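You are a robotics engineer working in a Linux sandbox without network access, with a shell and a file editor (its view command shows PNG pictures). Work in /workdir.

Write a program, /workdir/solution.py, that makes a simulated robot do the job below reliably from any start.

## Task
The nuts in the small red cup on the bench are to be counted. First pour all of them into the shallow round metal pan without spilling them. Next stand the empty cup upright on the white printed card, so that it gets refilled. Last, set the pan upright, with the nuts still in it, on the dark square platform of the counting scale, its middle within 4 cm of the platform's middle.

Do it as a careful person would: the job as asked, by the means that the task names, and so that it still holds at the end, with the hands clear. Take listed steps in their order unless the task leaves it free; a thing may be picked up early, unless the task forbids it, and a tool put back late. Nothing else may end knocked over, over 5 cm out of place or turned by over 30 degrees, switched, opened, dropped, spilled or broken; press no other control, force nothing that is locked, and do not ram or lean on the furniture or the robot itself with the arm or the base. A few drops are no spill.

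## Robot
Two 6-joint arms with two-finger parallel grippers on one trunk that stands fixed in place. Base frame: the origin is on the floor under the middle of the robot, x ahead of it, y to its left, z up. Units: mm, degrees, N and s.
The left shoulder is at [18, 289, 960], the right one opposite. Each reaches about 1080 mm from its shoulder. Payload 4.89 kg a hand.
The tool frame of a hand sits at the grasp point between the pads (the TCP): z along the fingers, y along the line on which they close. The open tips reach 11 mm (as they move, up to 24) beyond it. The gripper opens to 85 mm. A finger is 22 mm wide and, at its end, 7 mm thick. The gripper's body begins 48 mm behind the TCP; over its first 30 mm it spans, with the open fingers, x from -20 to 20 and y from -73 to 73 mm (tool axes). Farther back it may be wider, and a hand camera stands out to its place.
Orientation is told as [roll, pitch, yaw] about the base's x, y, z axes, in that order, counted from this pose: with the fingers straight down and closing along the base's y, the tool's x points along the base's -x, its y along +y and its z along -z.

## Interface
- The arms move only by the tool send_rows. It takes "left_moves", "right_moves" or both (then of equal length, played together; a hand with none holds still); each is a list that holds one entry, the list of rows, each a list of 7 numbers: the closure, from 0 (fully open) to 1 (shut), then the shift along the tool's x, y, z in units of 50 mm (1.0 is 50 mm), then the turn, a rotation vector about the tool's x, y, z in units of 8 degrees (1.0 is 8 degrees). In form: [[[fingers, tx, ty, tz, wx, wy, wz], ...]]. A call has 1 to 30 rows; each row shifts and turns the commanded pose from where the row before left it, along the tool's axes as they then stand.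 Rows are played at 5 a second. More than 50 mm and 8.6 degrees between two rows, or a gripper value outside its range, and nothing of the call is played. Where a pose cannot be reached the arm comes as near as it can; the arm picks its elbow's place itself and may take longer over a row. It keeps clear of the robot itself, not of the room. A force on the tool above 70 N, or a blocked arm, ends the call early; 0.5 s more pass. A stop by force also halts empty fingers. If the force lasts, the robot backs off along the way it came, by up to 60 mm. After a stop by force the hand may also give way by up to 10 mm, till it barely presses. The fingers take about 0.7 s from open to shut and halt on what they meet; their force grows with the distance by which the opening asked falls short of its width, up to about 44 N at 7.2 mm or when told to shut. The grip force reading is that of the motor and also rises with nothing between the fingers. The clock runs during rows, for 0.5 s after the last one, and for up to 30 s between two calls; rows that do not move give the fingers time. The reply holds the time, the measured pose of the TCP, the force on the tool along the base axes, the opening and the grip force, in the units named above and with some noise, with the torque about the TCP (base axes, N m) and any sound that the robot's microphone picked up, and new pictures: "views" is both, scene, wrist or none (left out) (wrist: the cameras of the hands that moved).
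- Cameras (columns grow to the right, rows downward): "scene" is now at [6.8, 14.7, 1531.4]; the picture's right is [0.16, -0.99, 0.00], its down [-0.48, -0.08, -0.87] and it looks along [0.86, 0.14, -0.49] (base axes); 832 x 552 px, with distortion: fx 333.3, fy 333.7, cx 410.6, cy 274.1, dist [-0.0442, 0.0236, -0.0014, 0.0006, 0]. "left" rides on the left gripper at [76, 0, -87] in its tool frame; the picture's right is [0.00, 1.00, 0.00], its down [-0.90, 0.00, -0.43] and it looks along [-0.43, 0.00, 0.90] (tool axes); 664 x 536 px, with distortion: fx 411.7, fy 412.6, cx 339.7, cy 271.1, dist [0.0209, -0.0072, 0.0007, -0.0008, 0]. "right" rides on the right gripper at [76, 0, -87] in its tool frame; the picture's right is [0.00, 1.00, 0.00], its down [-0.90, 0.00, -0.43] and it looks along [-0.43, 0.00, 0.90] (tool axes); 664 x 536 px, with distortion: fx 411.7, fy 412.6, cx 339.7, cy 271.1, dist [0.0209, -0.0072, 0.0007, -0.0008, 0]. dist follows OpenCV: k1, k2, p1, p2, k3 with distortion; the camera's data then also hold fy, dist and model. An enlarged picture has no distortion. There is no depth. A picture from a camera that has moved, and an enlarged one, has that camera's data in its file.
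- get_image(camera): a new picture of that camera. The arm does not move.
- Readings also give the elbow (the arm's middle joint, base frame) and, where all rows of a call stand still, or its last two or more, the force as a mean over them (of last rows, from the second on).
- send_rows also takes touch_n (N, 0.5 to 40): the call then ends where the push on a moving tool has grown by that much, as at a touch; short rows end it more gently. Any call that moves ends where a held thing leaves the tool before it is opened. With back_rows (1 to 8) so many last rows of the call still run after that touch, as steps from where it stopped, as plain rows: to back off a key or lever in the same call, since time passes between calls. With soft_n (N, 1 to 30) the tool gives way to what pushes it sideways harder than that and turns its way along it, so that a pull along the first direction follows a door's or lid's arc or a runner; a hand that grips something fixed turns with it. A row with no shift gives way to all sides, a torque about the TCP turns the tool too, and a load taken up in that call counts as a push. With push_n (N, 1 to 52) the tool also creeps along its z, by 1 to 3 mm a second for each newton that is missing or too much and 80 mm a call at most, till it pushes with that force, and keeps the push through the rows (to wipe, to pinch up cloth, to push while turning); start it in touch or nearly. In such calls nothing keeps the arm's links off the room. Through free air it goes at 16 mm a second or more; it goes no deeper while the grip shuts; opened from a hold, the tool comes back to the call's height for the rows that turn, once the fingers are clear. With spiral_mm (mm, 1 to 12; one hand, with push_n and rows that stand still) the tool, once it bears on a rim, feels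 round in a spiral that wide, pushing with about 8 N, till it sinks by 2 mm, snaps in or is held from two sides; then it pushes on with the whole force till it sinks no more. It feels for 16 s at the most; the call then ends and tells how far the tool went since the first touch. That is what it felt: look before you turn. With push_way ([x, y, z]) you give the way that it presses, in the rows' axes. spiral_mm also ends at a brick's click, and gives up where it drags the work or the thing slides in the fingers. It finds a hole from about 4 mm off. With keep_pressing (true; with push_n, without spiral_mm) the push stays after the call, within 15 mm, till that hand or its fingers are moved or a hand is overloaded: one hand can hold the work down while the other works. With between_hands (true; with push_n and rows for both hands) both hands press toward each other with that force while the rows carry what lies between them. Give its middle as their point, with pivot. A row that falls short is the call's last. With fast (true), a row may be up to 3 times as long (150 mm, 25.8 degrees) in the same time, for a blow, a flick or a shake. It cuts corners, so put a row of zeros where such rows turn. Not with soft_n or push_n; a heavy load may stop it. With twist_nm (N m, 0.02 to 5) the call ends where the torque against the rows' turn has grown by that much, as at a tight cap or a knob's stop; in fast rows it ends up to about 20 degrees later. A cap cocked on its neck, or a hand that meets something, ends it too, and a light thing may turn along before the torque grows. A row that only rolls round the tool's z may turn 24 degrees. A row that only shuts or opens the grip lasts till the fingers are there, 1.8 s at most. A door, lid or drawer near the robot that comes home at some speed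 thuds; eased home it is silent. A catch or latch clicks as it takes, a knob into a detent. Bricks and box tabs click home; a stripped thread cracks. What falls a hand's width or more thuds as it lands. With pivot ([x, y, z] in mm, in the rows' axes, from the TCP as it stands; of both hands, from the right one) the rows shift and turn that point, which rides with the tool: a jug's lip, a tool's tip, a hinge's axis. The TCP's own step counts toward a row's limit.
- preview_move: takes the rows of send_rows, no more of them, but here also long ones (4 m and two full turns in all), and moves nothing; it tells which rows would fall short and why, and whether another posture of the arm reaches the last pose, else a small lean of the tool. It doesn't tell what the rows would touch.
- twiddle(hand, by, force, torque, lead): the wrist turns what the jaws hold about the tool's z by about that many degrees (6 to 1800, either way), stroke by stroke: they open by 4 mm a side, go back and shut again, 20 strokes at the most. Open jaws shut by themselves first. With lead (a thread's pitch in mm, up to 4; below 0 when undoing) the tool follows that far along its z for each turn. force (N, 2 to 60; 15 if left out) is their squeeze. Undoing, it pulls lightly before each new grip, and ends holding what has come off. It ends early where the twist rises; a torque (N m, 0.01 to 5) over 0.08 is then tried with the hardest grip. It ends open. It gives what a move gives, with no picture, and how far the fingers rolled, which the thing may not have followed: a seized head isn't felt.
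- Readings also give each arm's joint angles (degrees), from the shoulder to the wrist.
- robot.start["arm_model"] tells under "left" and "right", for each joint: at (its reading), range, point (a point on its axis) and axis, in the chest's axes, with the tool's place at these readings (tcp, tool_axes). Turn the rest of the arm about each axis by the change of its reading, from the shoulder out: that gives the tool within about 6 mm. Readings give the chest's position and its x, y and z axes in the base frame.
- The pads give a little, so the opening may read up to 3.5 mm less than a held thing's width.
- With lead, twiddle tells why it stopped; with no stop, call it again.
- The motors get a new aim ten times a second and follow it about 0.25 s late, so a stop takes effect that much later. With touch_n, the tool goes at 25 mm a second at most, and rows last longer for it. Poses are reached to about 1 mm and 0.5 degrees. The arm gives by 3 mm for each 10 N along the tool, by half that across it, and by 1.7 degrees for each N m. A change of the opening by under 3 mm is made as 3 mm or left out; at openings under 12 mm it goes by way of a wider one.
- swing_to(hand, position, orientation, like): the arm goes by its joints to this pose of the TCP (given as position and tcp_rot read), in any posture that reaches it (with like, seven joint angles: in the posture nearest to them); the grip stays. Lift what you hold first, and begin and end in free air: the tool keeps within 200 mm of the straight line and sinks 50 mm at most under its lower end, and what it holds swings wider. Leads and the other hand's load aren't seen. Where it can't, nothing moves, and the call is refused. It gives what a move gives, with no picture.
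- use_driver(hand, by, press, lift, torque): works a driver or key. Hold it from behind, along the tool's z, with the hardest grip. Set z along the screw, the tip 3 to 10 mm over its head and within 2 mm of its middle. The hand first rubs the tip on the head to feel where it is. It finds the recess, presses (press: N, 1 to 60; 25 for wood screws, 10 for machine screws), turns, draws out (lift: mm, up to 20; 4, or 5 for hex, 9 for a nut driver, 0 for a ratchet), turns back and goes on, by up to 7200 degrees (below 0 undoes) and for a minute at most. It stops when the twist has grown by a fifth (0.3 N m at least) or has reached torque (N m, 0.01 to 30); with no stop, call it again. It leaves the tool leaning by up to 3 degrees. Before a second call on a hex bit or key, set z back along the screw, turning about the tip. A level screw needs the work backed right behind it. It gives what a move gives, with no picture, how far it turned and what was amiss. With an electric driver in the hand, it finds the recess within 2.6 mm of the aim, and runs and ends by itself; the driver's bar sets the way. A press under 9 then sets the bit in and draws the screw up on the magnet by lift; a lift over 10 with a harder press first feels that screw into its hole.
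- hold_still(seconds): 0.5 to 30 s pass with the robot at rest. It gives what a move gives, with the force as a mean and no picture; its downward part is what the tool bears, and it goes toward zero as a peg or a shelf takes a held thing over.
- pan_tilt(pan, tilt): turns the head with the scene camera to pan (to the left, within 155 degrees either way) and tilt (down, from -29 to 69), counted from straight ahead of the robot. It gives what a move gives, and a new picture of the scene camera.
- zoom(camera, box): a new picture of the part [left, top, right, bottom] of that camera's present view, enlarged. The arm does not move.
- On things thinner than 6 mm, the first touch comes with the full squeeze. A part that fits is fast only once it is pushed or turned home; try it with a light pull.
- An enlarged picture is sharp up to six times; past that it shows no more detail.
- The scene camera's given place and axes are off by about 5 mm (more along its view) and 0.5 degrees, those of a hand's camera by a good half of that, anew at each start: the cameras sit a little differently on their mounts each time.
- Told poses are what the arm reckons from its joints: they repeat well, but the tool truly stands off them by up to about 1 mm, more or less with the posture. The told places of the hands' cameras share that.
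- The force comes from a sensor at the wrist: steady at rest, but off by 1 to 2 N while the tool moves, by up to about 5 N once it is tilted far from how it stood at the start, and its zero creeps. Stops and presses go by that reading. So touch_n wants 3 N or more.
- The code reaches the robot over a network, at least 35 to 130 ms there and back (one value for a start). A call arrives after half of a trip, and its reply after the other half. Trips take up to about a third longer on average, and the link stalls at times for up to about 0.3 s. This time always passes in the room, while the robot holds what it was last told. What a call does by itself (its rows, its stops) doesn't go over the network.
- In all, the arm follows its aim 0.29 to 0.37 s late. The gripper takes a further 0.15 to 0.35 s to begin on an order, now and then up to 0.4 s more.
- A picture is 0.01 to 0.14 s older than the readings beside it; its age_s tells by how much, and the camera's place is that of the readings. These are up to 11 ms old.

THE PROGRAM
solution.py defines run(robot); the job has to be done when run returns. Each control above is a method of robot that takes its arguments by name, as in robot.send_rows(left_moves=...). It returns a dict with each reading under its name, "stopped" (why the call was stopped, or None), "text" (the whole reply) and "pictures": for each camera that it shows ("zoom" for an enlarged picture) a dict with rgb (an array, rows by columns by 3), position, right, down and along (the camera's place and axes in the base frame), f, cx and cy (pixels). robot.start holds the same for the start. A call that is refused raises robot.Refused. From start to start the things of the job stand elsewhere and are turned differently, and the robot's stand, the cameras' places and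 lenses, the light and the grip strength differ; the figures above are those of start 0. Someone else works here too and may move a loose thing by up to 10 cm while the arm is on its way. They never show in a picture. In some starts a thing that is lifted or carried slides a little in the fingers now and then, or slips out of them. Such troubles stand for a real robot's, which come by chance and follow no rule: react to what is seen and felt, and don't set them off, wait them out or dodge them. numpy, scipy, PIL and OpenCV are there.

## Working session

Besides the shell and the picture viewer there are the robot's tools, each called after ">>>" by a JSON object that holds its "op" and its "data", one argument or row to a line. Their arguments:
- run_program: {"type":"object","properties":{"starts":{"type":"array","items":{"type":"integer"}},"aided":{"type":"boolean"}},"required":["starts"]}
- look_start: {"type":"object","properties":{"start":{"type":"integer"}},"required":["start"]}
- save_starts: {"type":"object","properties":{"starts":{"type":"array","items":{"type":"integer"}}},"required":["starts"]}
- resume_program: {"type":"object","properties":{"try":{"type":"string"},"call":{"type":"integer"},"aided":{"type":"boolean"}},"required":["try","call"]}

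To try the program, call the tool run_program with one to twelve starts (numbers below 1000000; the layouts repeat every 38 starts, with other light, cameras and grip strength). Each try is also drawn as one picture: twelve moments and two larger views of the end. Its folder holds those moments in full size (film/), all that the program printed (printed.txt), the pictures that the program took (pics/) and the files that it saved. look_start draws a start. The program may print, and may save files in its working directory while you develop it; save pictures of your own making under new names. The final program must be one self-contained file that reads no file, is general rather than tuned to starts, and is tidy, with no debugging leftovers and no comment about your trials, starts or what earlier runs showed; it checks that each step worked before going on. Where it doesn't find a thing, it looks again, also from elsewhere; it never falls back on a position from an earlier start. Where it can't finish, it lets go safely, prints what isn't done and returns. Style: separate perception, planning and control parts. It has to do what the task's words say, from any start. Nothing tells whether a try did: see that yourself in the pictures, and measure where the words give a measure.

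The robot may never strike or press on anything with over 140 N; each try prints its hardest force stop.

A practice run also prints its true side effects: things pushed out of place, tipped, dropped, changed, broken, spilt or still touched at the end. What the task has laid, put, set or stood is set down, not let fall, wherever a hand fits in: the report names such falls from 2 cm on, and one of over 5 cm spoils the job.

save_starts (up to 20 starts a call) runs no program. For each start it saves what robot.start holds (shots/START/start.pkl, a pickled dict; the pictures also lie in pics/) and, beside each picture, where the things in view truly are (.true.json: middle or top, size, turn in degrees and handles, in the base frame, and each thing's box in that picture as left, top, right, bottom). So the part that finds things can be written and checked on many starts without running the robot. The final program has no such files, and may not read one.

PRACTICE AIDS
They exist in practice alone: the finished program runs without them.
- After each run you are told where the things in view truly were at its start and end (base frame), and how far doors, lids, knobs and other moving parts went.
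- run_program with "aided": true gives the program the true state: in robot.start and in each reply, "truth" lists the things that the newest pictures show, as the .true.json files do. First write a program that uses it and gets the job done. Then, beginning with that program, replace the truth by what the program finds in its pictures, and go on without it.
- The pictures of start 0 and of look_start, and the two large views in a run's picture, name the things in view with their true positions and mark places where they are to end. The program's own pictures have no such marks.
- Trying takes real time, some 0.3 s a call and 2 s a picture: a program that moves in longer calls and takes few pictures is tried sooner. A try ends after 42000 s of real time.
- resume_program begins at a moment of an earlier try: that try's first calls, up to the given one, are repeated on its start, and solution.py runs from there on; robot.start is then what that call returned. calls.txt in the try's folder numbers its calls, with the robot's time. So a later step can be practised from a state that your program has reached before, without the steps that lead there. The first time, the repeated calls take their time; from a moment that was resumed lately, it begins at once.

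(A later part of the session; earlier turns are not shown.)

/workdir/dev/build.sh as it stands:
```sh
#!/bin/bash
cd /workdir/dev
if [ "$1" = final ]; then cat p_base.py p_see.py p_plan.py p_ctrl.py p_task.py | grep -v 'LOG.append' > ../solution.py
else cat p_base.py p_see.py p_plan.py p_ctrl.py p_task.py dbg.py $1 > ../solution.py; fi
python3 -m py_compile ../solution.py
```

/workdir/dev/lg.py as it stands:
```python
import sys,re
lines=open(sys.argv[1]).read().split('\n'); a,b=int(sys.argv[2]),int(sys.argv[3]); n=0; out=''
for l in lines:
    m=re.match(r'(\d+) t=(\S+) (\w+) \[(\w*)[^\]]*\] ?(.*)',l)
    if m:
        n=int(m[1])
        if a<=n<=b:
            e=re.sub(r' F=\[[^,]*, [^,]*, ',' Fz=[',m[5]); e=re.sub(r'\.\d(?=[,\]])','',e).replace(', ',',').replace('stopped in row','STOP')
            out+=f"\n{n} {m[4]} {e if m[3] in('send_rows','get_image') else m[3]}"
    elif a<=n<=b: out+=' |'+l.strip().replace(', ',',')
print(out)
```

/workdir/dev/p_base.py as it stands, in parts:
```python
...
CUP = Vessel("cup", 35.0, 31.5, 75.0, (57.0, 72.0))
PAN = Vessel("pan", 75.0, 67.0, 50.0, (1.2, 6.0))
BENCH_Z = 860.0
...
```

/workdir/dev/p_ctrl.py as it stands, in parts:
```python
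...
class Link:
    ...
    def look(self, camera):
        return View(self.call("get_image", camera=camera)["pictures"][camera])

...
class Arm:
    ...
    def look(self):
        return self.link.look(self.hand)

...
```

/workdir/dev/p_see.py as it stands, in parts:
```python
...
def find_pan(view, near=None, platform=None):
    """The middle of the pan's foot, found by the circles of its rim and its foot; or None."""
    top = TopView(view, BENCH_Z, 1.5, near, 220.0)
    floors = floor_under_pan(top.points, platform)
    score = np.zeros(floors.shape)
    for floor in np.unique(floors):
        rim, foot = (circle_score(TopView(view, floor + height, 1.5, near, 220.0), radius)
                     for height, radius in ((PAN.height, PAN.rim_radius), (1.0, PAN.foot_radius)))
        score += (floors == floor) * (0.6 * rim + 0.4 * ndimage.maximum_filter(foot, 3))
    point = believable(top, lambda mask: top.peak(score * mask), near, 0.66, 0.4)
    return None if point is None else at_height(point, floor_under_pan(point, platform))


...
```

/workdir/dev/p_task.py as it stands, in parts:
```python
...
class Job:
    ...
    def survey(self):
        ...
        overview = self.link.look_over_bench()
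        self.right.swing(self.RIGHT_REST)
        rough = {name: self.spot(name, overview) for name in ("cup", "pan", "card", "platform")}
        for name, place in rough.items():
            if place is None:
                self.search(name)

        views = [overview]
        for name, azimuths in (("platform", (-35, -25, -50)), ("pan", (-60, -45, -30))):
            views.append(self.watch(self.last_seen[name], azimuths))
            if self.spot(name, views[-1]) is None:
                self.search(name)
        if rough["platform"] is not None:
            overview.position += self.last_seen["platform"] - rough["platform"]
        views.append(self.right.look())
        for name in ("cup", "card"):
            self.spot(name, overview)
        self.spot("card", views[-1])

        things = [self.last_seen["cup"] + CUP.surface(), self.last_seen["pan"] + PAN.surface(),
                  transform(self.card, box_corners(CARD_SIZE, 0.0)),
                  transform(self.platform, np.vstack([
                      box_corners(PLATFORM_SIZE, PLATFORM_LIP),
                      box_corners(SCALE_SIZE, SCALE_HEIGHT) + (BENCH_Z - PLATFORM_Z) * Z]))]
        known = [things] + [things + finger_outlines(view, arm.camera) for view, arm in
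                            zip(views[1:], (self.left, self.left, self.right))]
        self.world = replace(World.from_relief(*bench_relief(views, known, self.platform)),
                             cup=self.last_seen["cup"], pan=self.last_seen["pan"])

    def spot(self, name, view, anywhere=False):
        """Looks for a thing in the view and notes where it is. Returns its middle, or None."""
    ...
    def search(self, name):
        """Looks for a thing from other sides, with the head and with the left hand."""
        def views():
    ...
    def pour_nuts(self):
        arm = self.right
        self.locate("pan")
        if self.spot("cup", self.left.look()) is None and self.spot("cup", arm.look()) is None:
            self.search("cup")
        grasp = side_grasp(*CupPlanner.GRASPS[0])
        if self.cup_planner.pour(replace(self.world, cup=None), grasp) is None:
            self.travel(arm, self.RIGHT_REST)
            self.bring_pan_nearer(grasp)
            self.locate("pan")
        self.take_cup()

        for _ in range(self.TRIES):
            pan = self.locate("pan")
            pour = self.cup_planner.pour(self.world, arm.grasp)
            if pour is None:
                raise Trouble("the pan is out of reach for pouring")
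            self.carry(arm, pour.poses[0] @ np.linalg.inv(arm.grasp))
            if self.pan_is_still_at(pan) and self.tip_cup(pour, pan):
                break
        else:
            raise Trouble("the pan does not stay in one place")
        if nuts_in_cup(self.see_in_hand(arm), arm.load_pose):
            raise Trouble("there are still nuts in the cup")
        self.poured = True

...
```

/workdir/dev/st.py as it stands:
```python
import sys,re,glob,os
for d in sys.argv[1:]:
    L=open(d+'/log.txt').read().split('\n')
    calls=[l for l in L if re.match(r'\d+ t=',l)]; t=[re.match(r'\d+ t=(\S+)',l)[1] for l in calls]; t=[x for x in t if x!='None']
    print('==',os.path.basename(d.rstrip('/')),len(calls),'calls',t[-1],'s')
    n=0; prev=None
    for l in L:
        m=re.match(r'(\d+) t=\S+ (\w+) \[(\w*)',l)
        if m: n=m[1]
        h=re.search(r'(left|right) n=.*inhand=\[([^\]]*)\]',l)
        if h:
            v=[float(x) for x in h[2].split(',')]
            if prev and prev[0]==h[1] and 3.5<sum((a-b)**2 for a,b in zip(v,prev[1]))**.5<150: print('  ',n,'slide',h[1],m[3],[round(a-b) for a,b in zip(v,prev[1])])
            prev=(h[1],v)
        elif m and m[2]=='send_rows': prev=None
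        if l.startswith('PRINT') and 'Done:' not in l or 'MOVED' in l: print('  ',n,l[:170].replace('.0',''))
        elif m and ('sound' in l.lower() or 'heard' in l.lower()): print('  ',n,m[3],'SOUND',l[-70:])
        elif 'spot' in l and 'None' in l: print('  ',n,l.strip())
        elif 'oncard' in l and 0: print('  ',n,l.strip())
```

>>> {"op": "run_program", "data": {
  "starts": [0,1,2,3],
  "aided": true
}}

```text
start 0: the program ran to its end; ended at 201 s after 128 calls; force stops 0; side effects: none; picture: runs/009_start0/film.png
truly, at the start (base frame, mm): nut cup middle [661.0, -30.0, 898.0], turned 127.0 degrees; soil pan middle [829.0, 220.0, 885.0], turned 96.0 degrees; test card middle [764.0, -324.0, 861.0], turned -156.0 degrees; counting scale pan top top [870.0, -30.0, 932.0], turned -90.0 degrees
truly, at the end (base frame, mm): nut cup middle [759.0, -325.0, 900.0], turned 113.0 degrees; soil pan middle [864.0, -20.0, 957.0], turned 99.0 degrees; test card middle [764.0, -324.0, 861.0], turned -156.0 degrees; counting scale pan top top [870.0, -30.0, 931.0], turned -90.0 degrees; counting scale switch middle [743.0, -125.0, 896.0], turned to -0.0 degrees (shut 0.0, open 24.0)
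truly, parts that move: counting scale switch turns from 0 (shut) to 24 (open) degrees: -0 at the start, -0 to -0 on the way, -0 at the end; counting scale pan slides from -1 (shut) to 7 (open) mm: 0 at the start, 0 to 0.5 on the way, 0.5 at the end; counting scale tare key slides from 0 (shut) to 3 (open) mm: -0 at the start, -0 to -0 on the way, -0 at the end; label printer print key slides from 0 (shut) to 3 (open) mm: -0 at the start, -0 to -0 on the way, -0 at the end; label printer lid turns from 0 (shut) to 100 (open) degrees: -0 at the start, -0 to -0 on the way, -0 at the end; reflow oven start key slides from 0 (shut) to 3 (open) mm: -0 at the start, -0 to -0 on the way, -0 at the end; reflow oven profile dial turns from 0 (shut) to 90 (open) degrees: 0 at the start, 0 to 0 on the way, 0 at the end
Trying to pour the nuts into the pan: the pan has slid in the fingers.
Done: the nuts are in the pan, the cup is on the card, the pan is on the scale.

start 1: the program ran to its end; ended at 140 s after 85 calls; force stops 0; side effects: none; picture: runs/009_start1/film.png
truly, at the start (base frame, mm): nut cup middle [659.0, -169.0, 898.0], turned -5.0 degrees; soil pan middle [710.0, 200.0, 885.0], turned 0.0 degrees; test card middle [657.0, -344.0, 861.0], turned -142.0 degrees; counting scale pan top top [870.0, -30.0, 932.0], turned -90.0 degrees; counting scale switch middle [743.0, -125.0, 896.0], turned to -0.0 degrees (shut 0.0, open 24.0); counting scale tare key middle [744.0, -80.0, 900.0], slid to -0.0 (shut 0.0, open 3.0)
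truly, at the end (base frame, mm): nut cup middle [658.0, -344.0, 900.0], turned -17.0 degrees; soil pan middle [868.0, -29.0, 957.0], turned 3.0 degrees; test card middle [657.0, -344.0, 861.0], turned -142.0 degrees; counting scale pan top top [870.0, -30.0, 931.0], turned -90.0 degrees; counting scale switch middle [743.0, -125.0, 896.0], turned to -0.0 degrees (shut 0.0, open 24.0)
truly, parts that move: counting scale switch turns from 0 (shut) to 24 (open) degrees: -0 at the start, -0 to -0 on the way, -0 at the end; counting scale tare key slides from 0 (shut) to 3 (open) mm: -0 at the start, -0 to -0 on the way, -0 at the end; counting scale pan slides from -1 (shut) to 7 (open) mm: 0 at the start, 0 to 0.5 on the way, 0.5 at the end; label printer print key slides from 0 (shut) to 3 (open) mm: -0 at the start, -0 to -0 on the way, -0 at the end; label printer lid turns from 0 (shut) to 100 (open) degrees: -0 at the start, -0 to -0 on the way, -0 at the end; reflow oven start key slides from 0 (shut) to 3 (open) mm: -0 at the start, -0 to -0 on the way, -0 at the end
Done: the nuts are in the pan, the cup is on the card, the pan is on the scale.

start 2: the program ran to its end; ended at 150 s after 86 calls; force stops 0; side effects: none; picture: runs/009_start2/film.png
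truly, at the start (base frame, mm): nut cup middle [583.0, -5.0, 898.0], turned -104.0 degrees; soil pan middle [613.0, 194.0, 885.0], turned -105.0 degrees; test card middle [754.0, -286.0, 861.0], turned -17.0 degrees; counting scale pan top top [820.0, -30.0, 932.0], turned -90.0 degrees; counting scale switch middle [693.0, -125.0, 896.0], turned to -0.0 degrees (shut 0.0, open 24.0)
truly, at the end (base frame, mm): nut cup middle [756.0, -286.0, 900.0], turned -109.0 degrees; soil pan middle [821.0, -21.0, 957.0], turned -106.0 degrees; test card middle [754.0, -286.0, 861.0], turned -17.0 degrees; counting scale pan top top [820.0, -30.0, 931.0], turned -90.0 degrees; counting scale switch middle [693.0, -125.0, 896.0], turned to -0.0 degrees (shut 0.0, open 24.0)
truly, parts that move: counting scale switch turns from 0 (shut) to 24 (open) degrees: -0 at the start, -0 to -0 on the way, -0 at the end; counting scale pan slides from -1 (shut) to 7 (open) mm: 0 at the start, 0 to 0.5 on the way, 0.5 at the end; counting scale tare key slides from 0 (shut) to 3 (open) mm: -0 at the start, -0 to -0 on the way, -0 at the end; label printer print key slides from 0 (shut) to 3 (open) mm: -0 at the start, -0 to -0 on the way, -0 at the end; label printer lid turns from 0 (shut) to 100 (open) degrees: -0 at the start, -0 to -0 on the way, -0 at the end
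Done: the nuts are in the pan, the cup is on the card, the pan is on the scale.

start 3: the program ran to its end; ended at 158 s after 96 calls; force stops 0; side effects: none; picture: runs/009_start3/film.png
truly, at the start (base frame, mm): nut cup middle [644.0, -7.0, 898.0], turned -44.0 degrees; soil pan middle [675.0, 245.0, 885.0], turned -5.0 degrees; test card middle [656.0, -314.0, 861.0], turned 167.0 degrees; counting scale pan top top [870.0, 20.0, 932.0], turned -90.0 degrees; label printer print key middle [839.0, 387.0, 910.0], slid to -0.0 (shut 0.0, open 3.0); label printer lid middle [946.0, 430.0, 965.0], turned to -0.0 degrees (shut 0.0, open 100.0); pasted circuit board middle [690.0, 590.0, 868.0], turned -85.0 degrees
truly, at the end (base frame, mm): nut cup middle [658.0, -311.0, 900.0], turned -75.0 degrees; soil pan middle [865.0, 25.0, 957.0], turned -10.0 degrees; test card middle [656.0, -314.0, 861.0], turned 167.0 degrees; counting scale pan top top [870.0, 20.0, 931.0], turned -90.0 degrees
truly, parts that move: label printer print key slides from 0 (shut) to 3 (open) mm: -0 at the start, -0 to -0 on the way, -0 at the end; label printer lid turns from 0 (shut) to 100 (open) degrees: -0 at the start, -0 to -0 on the way, -0 at the end; counting scale pan slides from -1 (shut) to 7 (open) mm: 0 at the start, 0 to 0.5 on the way, 0.5 at the end; counting scale tare key slides from 0 (shut) to 3 (open) mm: -0 at the start, -0 to -0 on the way, -0 at the end; counting scale switch turns from 0 (shut) to 24 (open) degrees: -0 at the start, -0 to -0 on the way, -0 at the end; reflow oven start key slides from 0 (shut) to 3 (open) mm: -0 at the start, -0 to -0 on the way, -0 at the end
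Done: the nuts are in the pan, the cup is on the card, the pan is on the scale.
```

```bash
cd /workdir; python3 dev/st.py runs/009_*; python3 dev/lg.py runs/009_start0/log.txt 0 62 | cut -c1-185
```

```text
== 009_start0 128 calls 201.4 s
   12 spot cup None
   13 spot cup None
   22 slide left lift [1, -1, 22]
   23 PRINT Trying to pour the nuts into the pan: the pan has slid in the fingers.
   32 spot cup None
   33 spot cup None
   91 slide right tip_cup [3, 0, -3]
   104 spot card None
== 009_start1 85 calls 140.4 s
   12 spot cup None
== 009_start2 86 calls 149.7 s
== 009_start3 96 calls 157.9 s
   72 spot card None

1 survey left n=7 p=[430,429,1250] w=85.2 Fz=[-0] 
2 survey right n=8 p=[429,-429,1250] w=85.2 Fz=[0] 
3 survey pan_tilt
4 survey zoom
5 survey swing_to |. cup 0.71 0.98 |spot cup [669.7,-21.3,860.0] err [8.7,8.7] |. 0.66 0.72 |spot pan [834.2,228.9,860.0] err [5.2,8.9] |. 0.8 0.98 |spot card [762.1,-313.0,862.0] err [
6 travel left n=11 p=[702,94,1265] w=85.2 Fz=[-0] 
7 watch left |. 0.7 0.98 |spot platform [862.2,-26.7,932.0] err [-7.8,3.3]
8 travel left n=8 p=[734,404,1195] w=85.2 Fz=[-0] 
9 watch left |. 0.66 0.77 |spot pan [827.3,221.7,860.0] err [-1.7,1.7]
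10 survey right |. cup 0.71 0.98 |spot cup [666.0,-27.5,860.0] err [5.0,2.5] |. 0.8 0.98 |spot card [758.1,-319.2,862.0] err [-5.9,4.8] |. 0.8 0.98 |spot card [765.7,-321.9,862.0] err [
11 watch left |. 0.66 0.77 |spot pan [826.5,220.9,860.0] err [-2.5,0.9]
12 pour_nuts left |. cup 0.0 |spot cup None
13 pour_nuts right |. cup 0.4 0.44 |spot cup None
14 travel left n=12 p=[477,40,1195] w=85.2 Fz=[-0] 
15 watch left |. cup 0.78 0.74 |spot cup [657.2,-29.5,860.0] err [-3.8,0.5]
16 take_pan left n=1 p=[477,40,1195] w=29.6 Fz=[-0] 
17 travel left n=12 p=[797,299,969] w=29.6 Fz=[-0] 
18 approach left |. 0.66 0.66 |spot pan [826.0,221.0,860.0] err [-3.0,1.0]
19 take_pan left n=3 p=[798,294,944] w=29.6 Fz=[-0] 
20 take_pan left n=10 p=[801,287,897] w=29.6 Fz=[-0] 
21 take_pan left n=1 p=[801,287,897] w=2.9 Fz=[0]  inhand=[-4,-66,23] tilt=0
22 lift left n=4 p=[801,287,930] w=2.9 Fz=[-2]  inhand=[-3,-67,45] tilt=0
23 see_in_hand left |. heldpan 0.41 [24.2,-2.0,0.0,-0.6,0.5] |inhand [74.6,0.2,61.1] tilt 0.8 err [-0.0,-1.4,-3.1] true tilt 0 |PRINT Trying to pour the nuts into the pan: the pan has s
24 see_in_hand left |. heldpan 0.45 [-0.8,0.3,0.0,0.0,0.1] |inhand [74.4,0.2,60.4] tilt 0.8 err [-0.4,-2.3,-2.4] true tilt 0
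25 set_down left n=1 p=[801,287,930] w=2.9 Fz=[-2]  inhand=[-3,-67,44] tilt=0
26 set_down left n=23 p=[800,288,918] w=2.9 Fz=[-0] STOP 10 (left hand): the force on the tool changed by as much as was asked; the commanded pose now l inhand=[-4,-67,44] tilt=0
27 see_in_hand left |. heldpan 0.44 [1.0,-0.3,0.3,0.2,0.2] |inhand [74.4,0.2,61.4] tilt 0.7 err [-0.7,-1.8,-3.6] true tilt 0
28 let_go left n=1 p=[800,288,918] w=30.0 Fz=[-0] 
29 let_go left n=8 p=[795,299,992] w=30.0 Fz=[-1] 
30 travel left n=12 p=[728,392,1194] w=30.0 Fz=[-0] 
31 watch left |. 0.66 0.66 |spot pan [827.8,222.5,860.0] err [-0.2,1.5]
32 pour_nuts left |. cup 0.59 0.47 |spot cup None
33 pour_nuts right |. cup 0.42 0.44 |spot cup None
34 travel left n=11 p=[469,38,1194] w=30.0 Fz=[-0] 
35 watch left |. cup 0.78 0.73 |spot cup [657.3,-29.4,860.0] err [-3.7,0.6]
36 take_pan left n=1 p=[469,39,1194] w=30.0 Fz=[-0] 
37 travel left n=12 p=[785,294,968] w=30.0 Fz=[-0] 
38 approach left |. 0.66 0.66 |. local 0.66 |spot pan [828.1,220.0,860.0] err [0.1,-1.0]
39 take_pan left n=3 p=[789,287,946] w=30.0 Fz=[-0] 
40 take_pan left n=11 p=[792,281,896] w=30.0 Fz=[-0] 
41 take_pan left n=1 p=[792,281,896] w=5.2 Fz=[-0]  inhand=[-1,-67,22] tilt=0
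42 lift left n=4 p=[792,281,929] w=5.2 Fz=[-2]  inhand=[-1,-67,22] tilt=0
43 see_in_hand left |. heldpan 0.31 [2.7,-0.3,0.3,-0.4,-0.2] |inhand [71.9,0.4,38.7] tilt 0.8 err [0.5,-2.0,-3.7] true tilt 0
44 carry left n=5 p=[710,249,929] w=5.2 Fz=[-2]  inhand=[-1,-67,23] tilt=0
45 see_in_hand left |. heldpan 0.34 [1.6,0.0,0.0,0.0,-0.4] |inhand [72.6,0.4,40.2] tilt 0.3 err [0.5,-2.8,-3.5] true tilt 0
46 travel left n=10 p=[628,217,934] w=5.2 Fz=[-2]  inhand=[-1,-67,24] tilt=0
47 see_in_hand left |. heldpan 0.34 [0.7,0.0,0.0,0.2,0.4] |inhand [72.3,0.4,41.0] tilt 0.1 err [0.3,-2.6,-4.5] true tilt 0
48 set_down left n=1 p=[628,218,935] w=5.2 Fz=[-2]  inhand=[-1,-67,23] tilt=1
49 set_down left n=30 p=[629,218,897] w=5.2 Fz=[-0] STOP 27 (left hand): the force on the tool changed by as much as was asked; the commanded pose now l inhand=[-1,-67,23] tilt=0
50 see_in_hand left |. heldpan 0.36 [-0.7,0.0,0.0,0.0,0.1] |inhand [72.1,0.4,40.3] tilt 0.4 err [0.2,-2.2,-3.8] true tilt 0
51 let_go left n=1 p=[629,218,897] w=30.0 Fz=[-0] 
52 let_go left n=8 p=[621,229,971] w=30.0 Fz=[-1] 
53 travel left n=13 p=[564,328,1195] w=30.0 Fz=[-1] 
54 watch left |. 0.66 0.7 |spot pan [663.1,159.1,860.0] err [-1.9,1.1]
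55 take_cup right n=1 p=[556,-441,1132] w=85.2 Fz=[2] 
56 travel right n=11 p=[558,-64,981] w=85.2 Fz=[2] 
57 approach right |. cup 0.81 0.85 |spot cup [664.3,-26.6,860.0] err [3.3,3.4]
58 approach right n=10 p=[621,-42,920] w=85.2 Fz=[2] 
59 approach right |. cup 0.89 0.85 |spot cup [663.0,-26.8,860.0] err [2.0,3.2]
60 take_cup right n=5 p=[658,-27,899] w=85.2 Fz=[2] 
61 take_cup right |. held 0.82
62 take_cup right n=1 p=[658,-27,899] w=66.8 Fz=[2]  inhand=[-1,0,3] tilt=0
```

View /workdir/runs/009_start0/film.png

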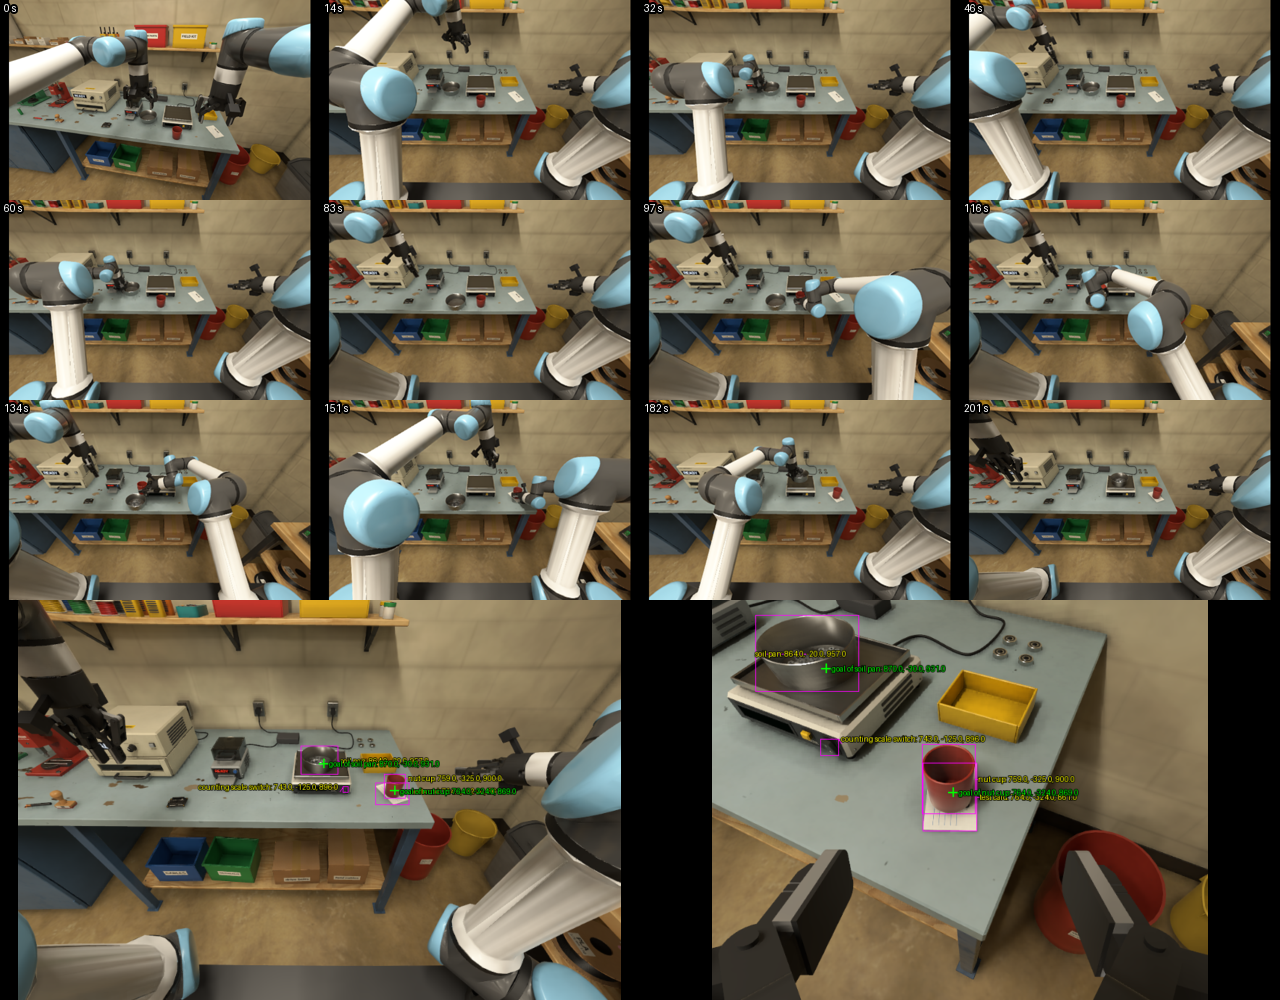

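```bash
cd /workdir/dev && cat > ed.py <<'EOF'
def sub(f,a,b):
    s=open(f).read(); assert s.count(a)==1,(f,a[:60],s.count(a)); open(f,'w').write(s.replace(a,b))
def between(f,a,b,new):
    s=open(f).read(); i=s.index(a); j=s.index(b,i); open(f,'w').write(s[:i]+new+s[j:])
EOF
python3 - <<'EOF'
from ed import *
sub('p_base.py','(1.2, 6.0)','(1.2, 7.5)')
sub('p_see.py','near, 0.66, 0.4)','near, 0.6, 0.4)')
sub('p_task.py','''        for name, azimuths in (("platform", (-35, -25, -50)), ("pan", (-60, -45, -30))):
''','''        for name, azimuths in (("cup", (-30, -45, -60)), ("platform", (-35, -25, -50)),
                               ("pan", (-60, -45, -30))):
''')
sub('p_task.py','''        for name in ("cup", "card"):
            self.spot(name, overview)
        self.spot("card", views[-1])
''','''        if self.spot("card", views[-1]) is None:
            self.spot("card", overview)
''')
sub('p_task.py','zip(views[1:], (self.left, self.left, self.right))]','zip(views[1:], [self.left] * 3 + [self.right])]')
sub('p_task.py','''        if self.spot("cup", self.left.look()) is None and self.spot("cup", arm.look()) is None:
            self.search("cup")
''','')
EOF
./build.sh
```

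```text
(no output)
```

>>> {"op": "run_program", "data": {
  "starts": [4,5,6,7,8,9,10,11,12,13,14,15],
  "aided": true
}}

```text
start 4: the program ran to its end; ended at 176 s after 100 calls; force stops 0; side effects: none; picture: runs/010_start4/film.png
truly, at the start (base frame, mm): nut cup middle [683.0, -13.0, 898.0], turned -119.0 degrees; soil pan middle [783.0, 211.0, 885.0], turned 15.0 degrees; test card middle [708.0, -152.0, 861.0], turned 25.0 degrees; counting scale pan top top [920.0, -30.0, 932.0], turned -90.0 degrees
truly, at the end (base frame, mm): nut cup middle [707.0, -150.0, 900.0], turned -113.0 degrees; soil pan middle [919.0, -23.0, 957.0], turned 13.0 degrees; test card middle [708.0, -152.0, 861.0], turned 25.0 degrees; counting scale pan top top [920.0, -30.0, 931.0], turned -90.0 degrees
truly, parts that move: counting scale tare key slides from 0 (shut) to 3 (open) mm: -0 at the start, -0 to -0 on the way, -0 at the end; counting scale switch turns from 0 (shut) to 24 (open) degrees: -0 at the start, -0 to -0 on the way, -0 at the end; counting scale pan slides from -1 (shut) to 7 (open) mm: 0 at the start, 0 to 0.5 on the way, 0.5 at the end; label printer print key slides from 0 (shut) to 3 (open) mm: -0 at the start, -0 to -0 on the way, -0 at the end; label printer lid turns from 0 (shut) to 100 (open) degrees: -0 at the start, -0 to -0 on the way, -0 at the end; reflow oven start key slides from 0 (shut) to 3 (open) mm: -0 at the start, -0 to -0 on the way, -0 at the end
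Done: the nuts are in the pan, the cup is on the card, the pan is on the scale.

start 5: the program ran to its end; ended at 149 s after 87 calls; force stops 0; side effects: none; picture: runs/010_start5/film.png
truly, at the start (base frame, mm): nut cup middle [672.0, -77.0, 898.0], turned -33.0 degrees; soil pan middle [657.0, 197.0, 885.0], turned -3.0 degrees; test card middle [820.0, -265.0, 861.0], turned -171.0 degrees; counting scale pan top top [870.0, -30.0, 932.0], turned -90.0 degrees; counting scale switch middle [743.0, -125.0, 896.0], turned to -0.0 degrees (shut 0.0, open 24.0); counting scale tare key middle [744.0, -80.0, 900.0], slid to -0.0 (shut 0.0, open 3.0)
truly, at the end (base frame, mm): nut cup middle [814.0, -268.0, 900.0], turned -38.0 degrees; soil pan middle [868.0, -28.0, 957.0], turned 1.0 degrees; test card middle [820.0, -265.0, 861.0], turned -171.0 degrees; counting scale pan top top [870.0, -30.0, 931.0], turned -90.0 degrees; counting scale switch middle [743.0, -125.0, 896.0], turned to -0.0 degrees (shut 0.0, open 24.0)
truly, parts that move: counting scale switch turns from 0 (shut) to 24 (open) degrees: -0 at the start, -0 to -0 on the way, -0 at the end; counting scale tare key slides from 0 (shut) to 3 (open) mm: -0 at the start, -0 to -0 on the way, -0 at the end; counting scale pan slides from -1 (shut) to 7 (open) mm: 0 at the start, 0 to 0.5 on the way, 0.5 at the end; label printer print key slides from 0 (shut) to 3 (open) mm: -0 at the start, -0 to -0 on the way, -0 at the end; label printer lid turns from 0 (shut) to 100 (open) degrees: -0 at the start, -0 to -0 on the way, -0 at the end; reflow oven start key slides from 0 (shut) to 3 (open) mm: -0 at the start, -0 to -0 on the way, -0 at the end
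Done: the nuts are in the pan, the cup is on the card, the pan is on the scale.

start 6: the program ran to its end; ended at 226 s after 123 calls; force stops 0; side effects: none; picture: runs/010_start6/film.png
truly, at the start (base frame, mm): nut cup middle [692.0, 141.0, 898.0], turned -4.0 degrees; soil pan middle [682.0, 275.0, 885.0], turned -89.0 degrees; test card middle [723.0, -233.0, 861.0], turned -177.0 degrees; counting scale pan top top [870.0, 20.0, 932.0], turned -90.0 degrees; label printer print key middle [839.0, 387.0, 910.0], slid to -0.0 (shut 0.0, open 3.0); counting scale switch middle [743.0, -75.0, 896.0], turned to -0.0 degrees (shut 0.0, open 24.0); counting scale tare key middle [744.0, -30.0, 900.0], slid to -0.0 (shut 0.0, open 3.0)
truly, at the end (base frame, mm): nut cup middle [728.0, -231.0, 900.0], turned -23.0 degrees; soil pan middle [870.0, 21.0, 957.0], turned -92.0 degrees; test card middle [723.0, -233.0, 861.0], turned -177.0 degrees; counting scale pan top top [870.0, 20.0, 931.0], turned -90.0 degrees
truly, parts that move: label printer print key slides from 0 (shut) to 3 (open) mm: -0 at the start, -0 to -0 on the way, -0 at the end; counting scale switch turns from 0 (shut) to 24 (open) degrees: -0 at the start, -0 to -0 on the way, -0 at the end; counting scale tare key slides from 0 (shut) to 3 (open) mm: -0 at the start, -0 to -0 on the way, -0 at the end; counting scale pan slides from -1 (shut) to 7 (open) mm: 0 at the start, 0 to 0.5 on the way, 0.5 at the end; label printer lid turns from 0 (shut) to 100 (open) degrees: -0 at the start, -0 to -0 on the way, -0 at the end; reflow oven start key slides from 0 (shut) to 3 (open) mm: -0 at the start, -0 to -0 on the way, -0 at the end
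Trying to set the pan on the scale: the pan has slipped out of the fingers.
Done: the nuts are in the pan, the cup is on the card, the pan is on the scale.

start 7: the program ran to its end; ended at 147 s after 85 calls; force stops 0; side effects: none; picture: runs/010_start7/film.png
truly, at the start (base frame, mm): nut cup middle [686.0, 37.0, 898.0], turned 68.0 degrees; soil pan middle [730.0, 212.0, 885.0], turned -73.0 degrees; test card middle [710.0, -392.0, 861.0], turned -130.0 degrees; counting scale pan top top [920.0, -30.0, 932.0], turned -90.0 degrees; counting scale switch middle [793.0, -125.0, 896.0], turned to -0.0 degrees (shut 0.0, open 24.0); counting scale tare key middle [794.0, -80.0, 900.0], slid to -0.0 (shut 0.0, open 3.0)
truly, at the end (base frame, mm): nut cup middle [714.0, -384.0, 900.0], turned 43.0 degrees; soil pan middle [916.0, -24.0, 957.0], turned -77.0 degrees; test card middle [710.0, -392.0, 861.0], turned -130.0 degrees; counting scale pan top top [920.0, -30.0, 931.0], turned -90.0 degrees
truly, parts that move: counting scale switch turns from 0 (shut) to 24 (open) degrees: -0 at the start, -0 to -0 on the way, -0 at the end; counting scale tare key slides from 0 (shut) to 3 (open) mm: -0 at the start, -0 to -0 on the way, -0 at the end; counting scale pan slides from -1 (shut) to 7 (open) mm: 0 at the start, 0 to 0.5 on the way, 0.5 at the end; label printer print key slides from 0 (shut) to 3 (open) mm: -0 at the start, -0 to -0 on the way, -0 at the end; label printer lid turns from 0 (shut) to 100 (open) degrees: -0 at the start, -0 to -0 on the way, -0 at the end; reflow oven start key slides from 0 (shut) to 3 (open) mm: -0 at the start, -0 to -0 on the way, -0 at the end
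Done: the nuts are in the pan, the cup is on the card, the pan is on the scale.

start 8: the program ran to its end; ended at 194 s after 108 calls; force stops 0; side effects: none; picture: runs/010_start8/film.png
truly, at the start (base frame, mm): nut cup middle [717.0, 22.0, 898.0], turned 72.0 degrees; soil pan middle [792.0, 268.0, 885.0], turned 0.0 degrees; test card middle [747.0, -272.0, 861.0], turned 110.0 degrees; counting scale pan top top [920.0, 20.0, 932.0], turned -90.0 degrees; counting scale switch middle [793.0, -75.0, 896.0], turned to -0.0 degrees (shut 0.0, open 24.0); counting scale tare key middle [794.0, -30.0, 900.0], slid to -0.0 (shut 0.0, open 3.0)
truly, at the end (base frame, mm): nut cup middle [751.0, -275.0, 900.0], turned 59.0 degrees; soil pan middle [916.0, 19.0, 957.0], turned -5.0 degrees; test card middle [747.0, -272.0, 861.0], turned 110.0 degrees; counting scale pan top top [920.0, 20.0, 931.0], turned -90.0 degrees
truly, parts that move: counting scale switch turns from 0 (shut) to 24 (open) degrees: -0 at the start, -0 to -0 on the way, -0 at the end; counting scale tare key slides from 0 (shut) to 3 (open) mm: -0 at the start, -0 to -0 on the way, -0 at the end; white printer switch turns from 0 (shut) to 24 (open) degrees: -0 at the start, -0 to -0 on the way, -0 at the end; counting scale pan slides from -1 (shut) to 7 (open) mm: 0 at the start, 0 to 0.5 on the way, 0.5 at the end; label printer print key slides from 0 (shut) to 3 (open) mm: -0 at the start, -0 to -0 on the way, -0 at the end; label printer lid turns from 0 (shut) to 100 (open) degrees: -0 at the start, -0 to -0 on the way, -0 at the end; reflow oven start key slides from 0 (shut) to 3 (open) mm: -0 at the start, -0 to -0 on the way, -0 at the end
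Done: the nuts are in the pan, the cup is on the card, the pan is on the scale.

start 9: the program ran to its end; ended at 153 s after 86 calls; force stops 0; side effects: none; picture: runs/010_start9/film.png
truly, at the start (base frame, mm): nut cup middle [643.0, -186.0, 898.0], turned -99.0 degrees; soil pan middle [688.0, 143.0, 885.0], turned 11.0 degrees; test card middle [664.0, -454.0, 861.0], turned 17.0 degrees; counting scale pan top top [870.0, -80.0, 932.0], turned -90.0 degrees; counting scale switch middle [743.0, -175.0, 896.0], turned to -0.0 degrees (shut 0.0, open 24.0); counting scale tare key middle [744.0, -130.0, 900.0], slid to -0.0 (shut 0.0, open 3.0)
truly, at the end (base frame, mm): nut cup middle [669.0, -451.0, 900.0], turned -128.0 degrees; soil pan middle [874.0, -74.0, 957.0], turned 8.0 degrees; test card middle [664.0, -454.0, 861.0], turned 17.0 degrees; counting scale pan top top [870.0, -80.0, 931.0], turned -90.0 degrees; counting scale switch middle [743.0, -175.0, 896.0], turned to -0.0 degrees (shut 0.0, open 24.0); counting scale tare key middle [744.0, -130.0, 900.0], slid to -0.0 (shut 0.0, open 3.0)
truly, parts that move: counting scale switch turns from 0 (shut) to 24 (open) degrees: -0 at the start, -0 to -0 on the way, -0 at the end; counting scale tare key slides from 0 (shut) to 3 (open) mm: -0 at the start, -0 to -0 on the way, -0 at the end; counting scale pan slides from -1 (shut) to 7 (open) mm: 0 at the start, 0 to 0.5 on the way, 0.5 at the end; label printer print key slides from 0 (shut) to 3 (open) mm: -0 at the start, -0 to -0 on the way, -0 at the end; label printer lid turns from 0 (shut) to 100 (open) degrees: -0 at the start, -0 to -0 on the way, -0 at the end; reflow oven start key slides from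 0 (shut) to 3 (open) mm: -0 at the start, -0 to -0 on the way, -0 at the end
Done: the nuts are in the pan, the cup is on the card, the pan is on the scale.

start 10: the program ran to its end; ended at 162 s after 88 calls; force stops 0; side effects: none; picture: runs/010_start10/film.png
truly, at the start (base frame, mm): nut cup middle [643.0, 48.0, 898.0], turned 173.0 degrees; soil pan middle [723.0, 193.0, 885.0], turned -81.0 degrees; test card middle [656.0, -254.0, 861.0], turned 125.0 degrees; counting scale pan top top [870.0, -30.0, 932.0], turned -90.0 degrees
truly, at the end (base frame, mm): nut cup middle [655.0, -255.0, 900.0], turned 139.0 degrees; soil pan middle [869.0, -25.0, 957.0], turned -82.0 degrees; test card middle [656.0, -254.0, 861.0], turned 125.0 degrees; counting scale pan top top [870.0, -30.0, 931.0], turned -90.0 degrees; counting scale switch middle [743.0, -125.0, 896.0], turned to -0.0 degrees (shut 0.0, open 24.0)
truly, parts that move: counting scale switch turns from 0 (shut) to 24 (open) degrees: -0 at the start, -0 to -0 on the way, -0 at the end; counting scale pan slides from -1 (shut) to 7 (open) mm: 0 at the start, 0 to 0.5 on the way, 0.5 at the end; counting scale tare key slides from 0 (shut) to 3 (open) mm: -0 at the start, -0 to -0 on the way, -0 at the end; label printer print key slides from 0 (shut) to 3 (open) mm: -0 at the start, -0 to -0 on the way, -0 at the end; label printer lid turns from 0 (shut) to 100 (open) degrees: -0 at the start, -0 to -0 on the way, -0 at the end; reflow oven start key slides from 0 (shut) to 3 (open) mm: -0 at the start, -0 to -0 on the way, -0 at the end
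Done: the nuts are in the pan, the cup is on the card, the pan is on the scale.

start 11: the program ran to its end; ended at 169 s after 94 calls; force stops 0; side effects: none; picture: runs/010_start11/film.png
truly, at the start (base frame, mm): nut cup middle [690.0, -135.0, 898.0], turned 22.0 degrees; soil pan middle [666.0, 268.0, 885.0], turned 162.0 degrees; test card middle [792.0, -278.0, 861.0], turned 97.0 degrees; counting scale pan top top [870.0, -30.0, 932.0], turned -90.0 degrees; label printer print key middle [839.0, 337.0, 910.0], slid to -0.0 (shut 0.0, open 3.0)
truly, at the end (base frame, mm): nut cup middle [788.0, -281.0, 900.0], turned 35.0 degrees; soil pan middle [862.0, -24.0, 957.0], turned 159.0 degrees; test card middle [792.0, -278.0, 861.0], turned 97.0 degrees; counting scale pan top top [870.0, -30.0, 931.0], turned -90.0 degrees; counting scale switch middle [743.0, -125.0, 896.0], turned to -0.0 degrees (shut 0.0, open 24.0)
truly, parts that move: label printer print key slides from 0 (shut) to 3 (open) mm: -0 at the start, -0 to -0 on the way, -0 at the end; counting scale switch turns from 0 (shut) to 24 (open) degrees: -0 at the start, -0 to -0 on the way, -0 at the end; counting scale tare key slides from 0 (shut) to 3 (open) mm: -0 at the start, -0 to -0 on the way, -0 at the end; counting scale pan slides from -1 (shut) to 7 (open) mm: 0 at the start, 0 to 0.5 on the way, 0.5 at the end; reflow oven start key slides from 0 (shut) to 3 (open) mm: -0 at the start, -0 to -0 on the way, -0 at the end; label printer lid turns from 0 (shut) to 100 (open) degrees: -0 at the start, -0 to -0 on the way, -0 at the end
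Done: the nuts are in the pan, the cup is on the card, the pan is on the scale.

start 12: the program ran to its end; ended at 134 s after 71 calls; force stops 0; side effects: none; picture: runs/010_start12/film.png
truly, at the start (base frame, mm): nut cup middle [768.0, 148.0, 898.0], turned 1.0 degrees; soil pan middle [663.0, 276.0, 885.0], turned 176.0 degrees; test card middle [699.0, -304.0, 861.0], turned -61.0 degrees; counting scale pan top top [870.0, -30.0, 932.0], turned -90.0 degrees; counting scale switch middle [743.0, -125.0, 896.0], turned to -0.0 degrees (shut 0.0, open 24.0); counting scale tare key middle [744.0, -80.0, 900.0], slid to -0.0 (shut 0.0, open 3.0)
truly, at the end (base frame, mm): nut cup middle [768.0, 148.0, 898.0], turned 1.0 degrees; soil pan middle [663.0, 276.0, 885.0], turned 176.0 degrees; test card middle [699.0, -304.0, 861.0], turned -61.0 degrees; counting scale pan top top [870.0, -30.0, 932.0], turned -90.0 degrees; counting scale tare key middle [744.0, -80.0, 900.0], slid to -0.0 (shut 0.0, open 3.0); counting scale pan middle [870.0, -30.0, 931.0], slid to 0.0 (shut -1.0, open 7.0); counting scale switch middle [743.0, -125.0, 896.0], turned to -0.0 degrees (shut 0.0, open 24.0); counting scale middle [870.0, -30.0, 890.0], turned -90.0 degrees; label printer print key middle [839.0, 337.0, 910.0], slid to -0.0 (shut 0.0, open 3.0); label printer middle [899.0, 380.0, 902.0], turned -90.0 degrees; label printer lid middle [946.0, 380.0, 965.0], turned to -0.0 degrees (shut 0.0, open 100.0); pasted circuit board middle [690.0, 540.0, 868.0], turned -85.0 degrees
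truly, parts that move: counting scale switch turns from 0 (shut) to 24 (open) degrees: -0 at the start, -0 to -0 on the way, -0 at the end; counting scale tare key slides from 0 (shut) to 3 (open) mm: -0 at the start, -0 to -0 on the way, -0 at the end; label printer print key slides from 0 (shut) to 3 (open) mm: -0 at the start, -0 to -0 on the way, -0 at the end; label printer lid turns from 0 (shut) to 100 (open) degrees: -0 at the start, -0 to -0 on the way, -0 at the end; counting scale pan slides from -1 (shut) to 7 (open) mm: 0 at the start, 0 to 0 on the way, 0 at the end; reflow oven start key slides from 0 (shut) to 3 (open) mm: -0 at the start, -0 to -0 on the way, -0 at the end
Trying to pour the nuts into the pan: the right hand did not get where it was sent.
Trying to pour the nuts into the pan: the right hand did not get where it was sent.
Trying to pour the nuts into the pan: the right hand did not get where it was sent.
Trying to pour the nuts into the pan: the right hand did not get where it was sent.
Trying to pour the nuts into the pan: the right hand did not get where it was sent.
Not done: pour the nuts into the pan; stand the cup on the card; set the pan on the scale

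start 13: the program ran to its end; ended at 147 s after 83 calls; force stops 0; side effects: none; picture: runs/010_start13/film.png
truly, at the start (base frame, mm): nut cup middle [621.0, -179.0, 898.0], turned -102.0 degrees; soil pan middle [692.0, 168.0, 885.0], turned 5.0 degrees; test card middle [638.0, -372.0, 861.0], turned -89.0 degrees; counting scale pan top top [820.0, -80.0, 932.0], turned -90.0 degrees; counting scale switch middle [693.0, -175.0, 896.0], turned to -0.0 degrees (shut 0.0, open 24.0); counting scale tare key middle [694.0, -130.0, 900.0], slid to -0.0 (shut 0.0, open 3.0)
truly, at the end (base frame, mm): nut cup middle [639.0, -371.0, 900.0], turned -122.0 degrees; soil pan middle [812.0, -75.0, 957.0], turned 2.0 degrees; test card middle [638.0, -372.0, 861.0], turned -89.0 degrees; counting scale pan top top [820.0, -80.0, 931.0], turned -90.0 degrees; counting scale switch middle [693.0, -175.0, 896.0], turned to -0.0 degrees (shut 0.0, open 24.0); counting scale tare key middle [694.0, -130.0, 900.0], slid to -0.0 (shut 0.0, open 3.0); pasted circuit board middle [640.0, 490.0, 868.0], turned -85.0 degrees; parts tray middle [910.0, -350.0, 880.0], turned -88.0 degrees
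truly, parts that move: counting scale switch turns from 0 (shut) to 24 (open) degrees: -0 at the start, -0 to -0 on the way, -0 at the end; counting scale tare key slides from 0 (shut) to 3 (open) mm: -0 at the start, -0 to -0 on the way, -0 at the end; counting scale pan slides from -1 (shut) to 7 (open) mm: 0 at the start, 0 to 0.5 on the way, 0.5 at the end; label printer print key slides from 0 (shut) to 3 (open) mm: -0 at the start, -0 to -0 on the way, -0 at the end; label printer lid turns from 0 (shut) to 100 (open) degrees: -0 at the start, -0 to -0 on the way, -0 at the end; reflow oven start key slides from 0 (shut) to 3 (open) mm: -0 at the start, -0 to -0 on the way, -0 at the end
Done: the nuts are in the pan, the cup is on the card, the pan is on the scale.

start 14: the program ran to its end; ended at 160 s after 88 calls; force stops 0; side effects: none; picture: runs/010_start14/film.png
truly, at the start (base frame, mm): nut cup middle [695.0, -39.0, 898.0], turned -115.0 degrees; soil pan middle [736.0, 249.0, 885.0], turned 5.0 degrees; test card middle [724.0, -360.0, 861.0], turned 174.0 degrees; counting scale pan top top [920.0, -30.0, 932.0], turned -90.0 degrees
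truly, at the end (base frame, mm): nut cup middle [723.0, -362.0, 900.0], turned -126.0 degrees; soil pan middle [916.0, -32.0, 957.0], turned 4.0 degrees; test card middle [724.0, -360.0, 861.0], turned 174.0 degrees; counting scale pan top top [920.0, -30.0, 931.0], turned -90.0 degrees
truly, parts that move: counting scale tare key slides from 0 (shut) to 3 (open) mm: -0 at the start, -0 to -0 on the way, -0 at the end; counting scale switch turns from 0 (shut) to 24 (open) degrees: -0 at the start, -0 to -0 on the way, -0 at the end; label printer print key slides from 0 (shut) to 3 (open) mm: -0 at the start, -0 to -0 on the way, -0 at the end; reflow oven start key slides from 0 (shut) to 3 (open) mm: -0 at the start, -0 to -0 on the way, -0 at the end; label printer lid turns from 0 (shut) to 100 (open) degrees: -0 at the start, -0 to -0 on the way, -0 at the end; counting scale pan slides from -1 (shut) to 7 (open) mm: 0 at the start, 0 to 0.5 on the way, 0.5 at the end
Done: the nuts are in the pan, the cup is on the card, the pan is on the scale.

start 15: the program ran to its end; ended at 150 s after 88 calls; force stops 0; side effects: none; picture: runs/010_start15/film.png
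truly, at the start (base frame, mm): nut cup middle [637.0, 1.0, 898.0], turned -170.0 degrees; soil pan middle [678.0, 276.0, 885.0], turned 172.0 degrees; test card middle [773.0, -248.0, 861.0], turned -128.0 degrees; counting scale pan top top [870.0, -30.0, 932.0], turned -90.0 degrees
truly, at the end (base frame, mm): nut cup middle [769.0, -249.0, 900.0], turned -165.0 degrees; soil pan middle [868.0, -28.0, 957.0], turned 172.0 degrees; test card middle [773.0, -248.0, 861.0], turned -128.0 degrees; counting scale pan top top [870.0, -30.0, 932.0], turned -90.0 degrees; counting scale switch middle [743.0, -125.0, 896.0], turned to -0.0 degrees (shut 0.0, open 24.0)
truly, parts that move: counting scale switch turns from 0 (shut) to 24 (open) degrees: -0 at the start, -0 to -0 on the way, -0 at the end; counting scale tare key slides from 0 (shut) to 3 (open) mm: -0 at the start, -0 to -0 on the way, -0 at the end; counting scale pan slides from -1 (shut) to 7 (open) mm: 0 at the start, 0 to 0.5 on the way, 0.5 at the end; label printer print key slides from 0 (shut) to 3 (open) mm: -0 at the start, -0 to -0 on the way, -0 at the end; reflow oven start key slides from 0 (shut) to 3 (open) mm: -0 at the start, -0 to -0 on the way, -0 at the end; label printer lid turns from 0 (shut) to 100 (open) degrees: -0 at the start, -0 to -0 on the way, -0 at the end
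Done: the nuts are in the pan, the cup is on the card, the pan is on the scale.
```

```bash
cd /workdir; python3 dev/st.py runs/010_*
```

```text
== 010_start10 88 calls 161.7 s
   53 spot card None
== 010_start11 94 calls 168.7 s
   57 spot card None
== 010_start12 71 calls 133.7 s
   18 spot cup None
   23 PRINT Trying to pour the nuts into the pan: the right hand did not get where it was sent.
   30 spot cup None
   35 PRINT Trying to pour the nuts into the pan: the right hand did not get where it was sent.
   42 spot cup None
   47 PRINT Trying to pour the nuts into the pan: the right hand did not get where it was sent.
   54 spot cup None
   59 PRINT Trying to pour the nuts into the pan: the right hand did not get where it was sent.
   66 spot cup None
   71 PRINT Trying to pour the nuts into the pan: the right hand did not get where it was sent.
   71 PRINT Not done: pour the nuts into the pan; stand the cup on the card; set the pan on the scale
== 010_start13 83 calls 146.6 s
== 010_start14 88 calls 159.7 s
   62 spot card None
== 010_start15 88 calls 150.1 s
   22 slide right lift [-12, 0, 4]
== 010_start4 100 calls 176.3 s
   18 spot cup None
   76 spot card None
== 010_start5 87 calls 149.4 s
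   50 slide right tip_cup [-1, -4, 1]
   63 spot card None
== 010_start6 123 calls 226.4 s
   18 spot cup None
   26 spot cup None
   33 spot cup None
   84 spot card None
   97 slide left lift [-1, 3, 11]
   97 PRINT Trying to set the pan on the scale: the pan has slipped out of the fingers.
   97 !! MOVED soil pan [679, 276, 906] -> [679, 276, 885] tilt 0
== 010_start7 85 calls 147.3 s
== 010_start8 108 calls 194.2 s
   73 spot card None
== 010_start9 86 calls 152.8 s
   27 slide right travel [-20, 0, 4]
```

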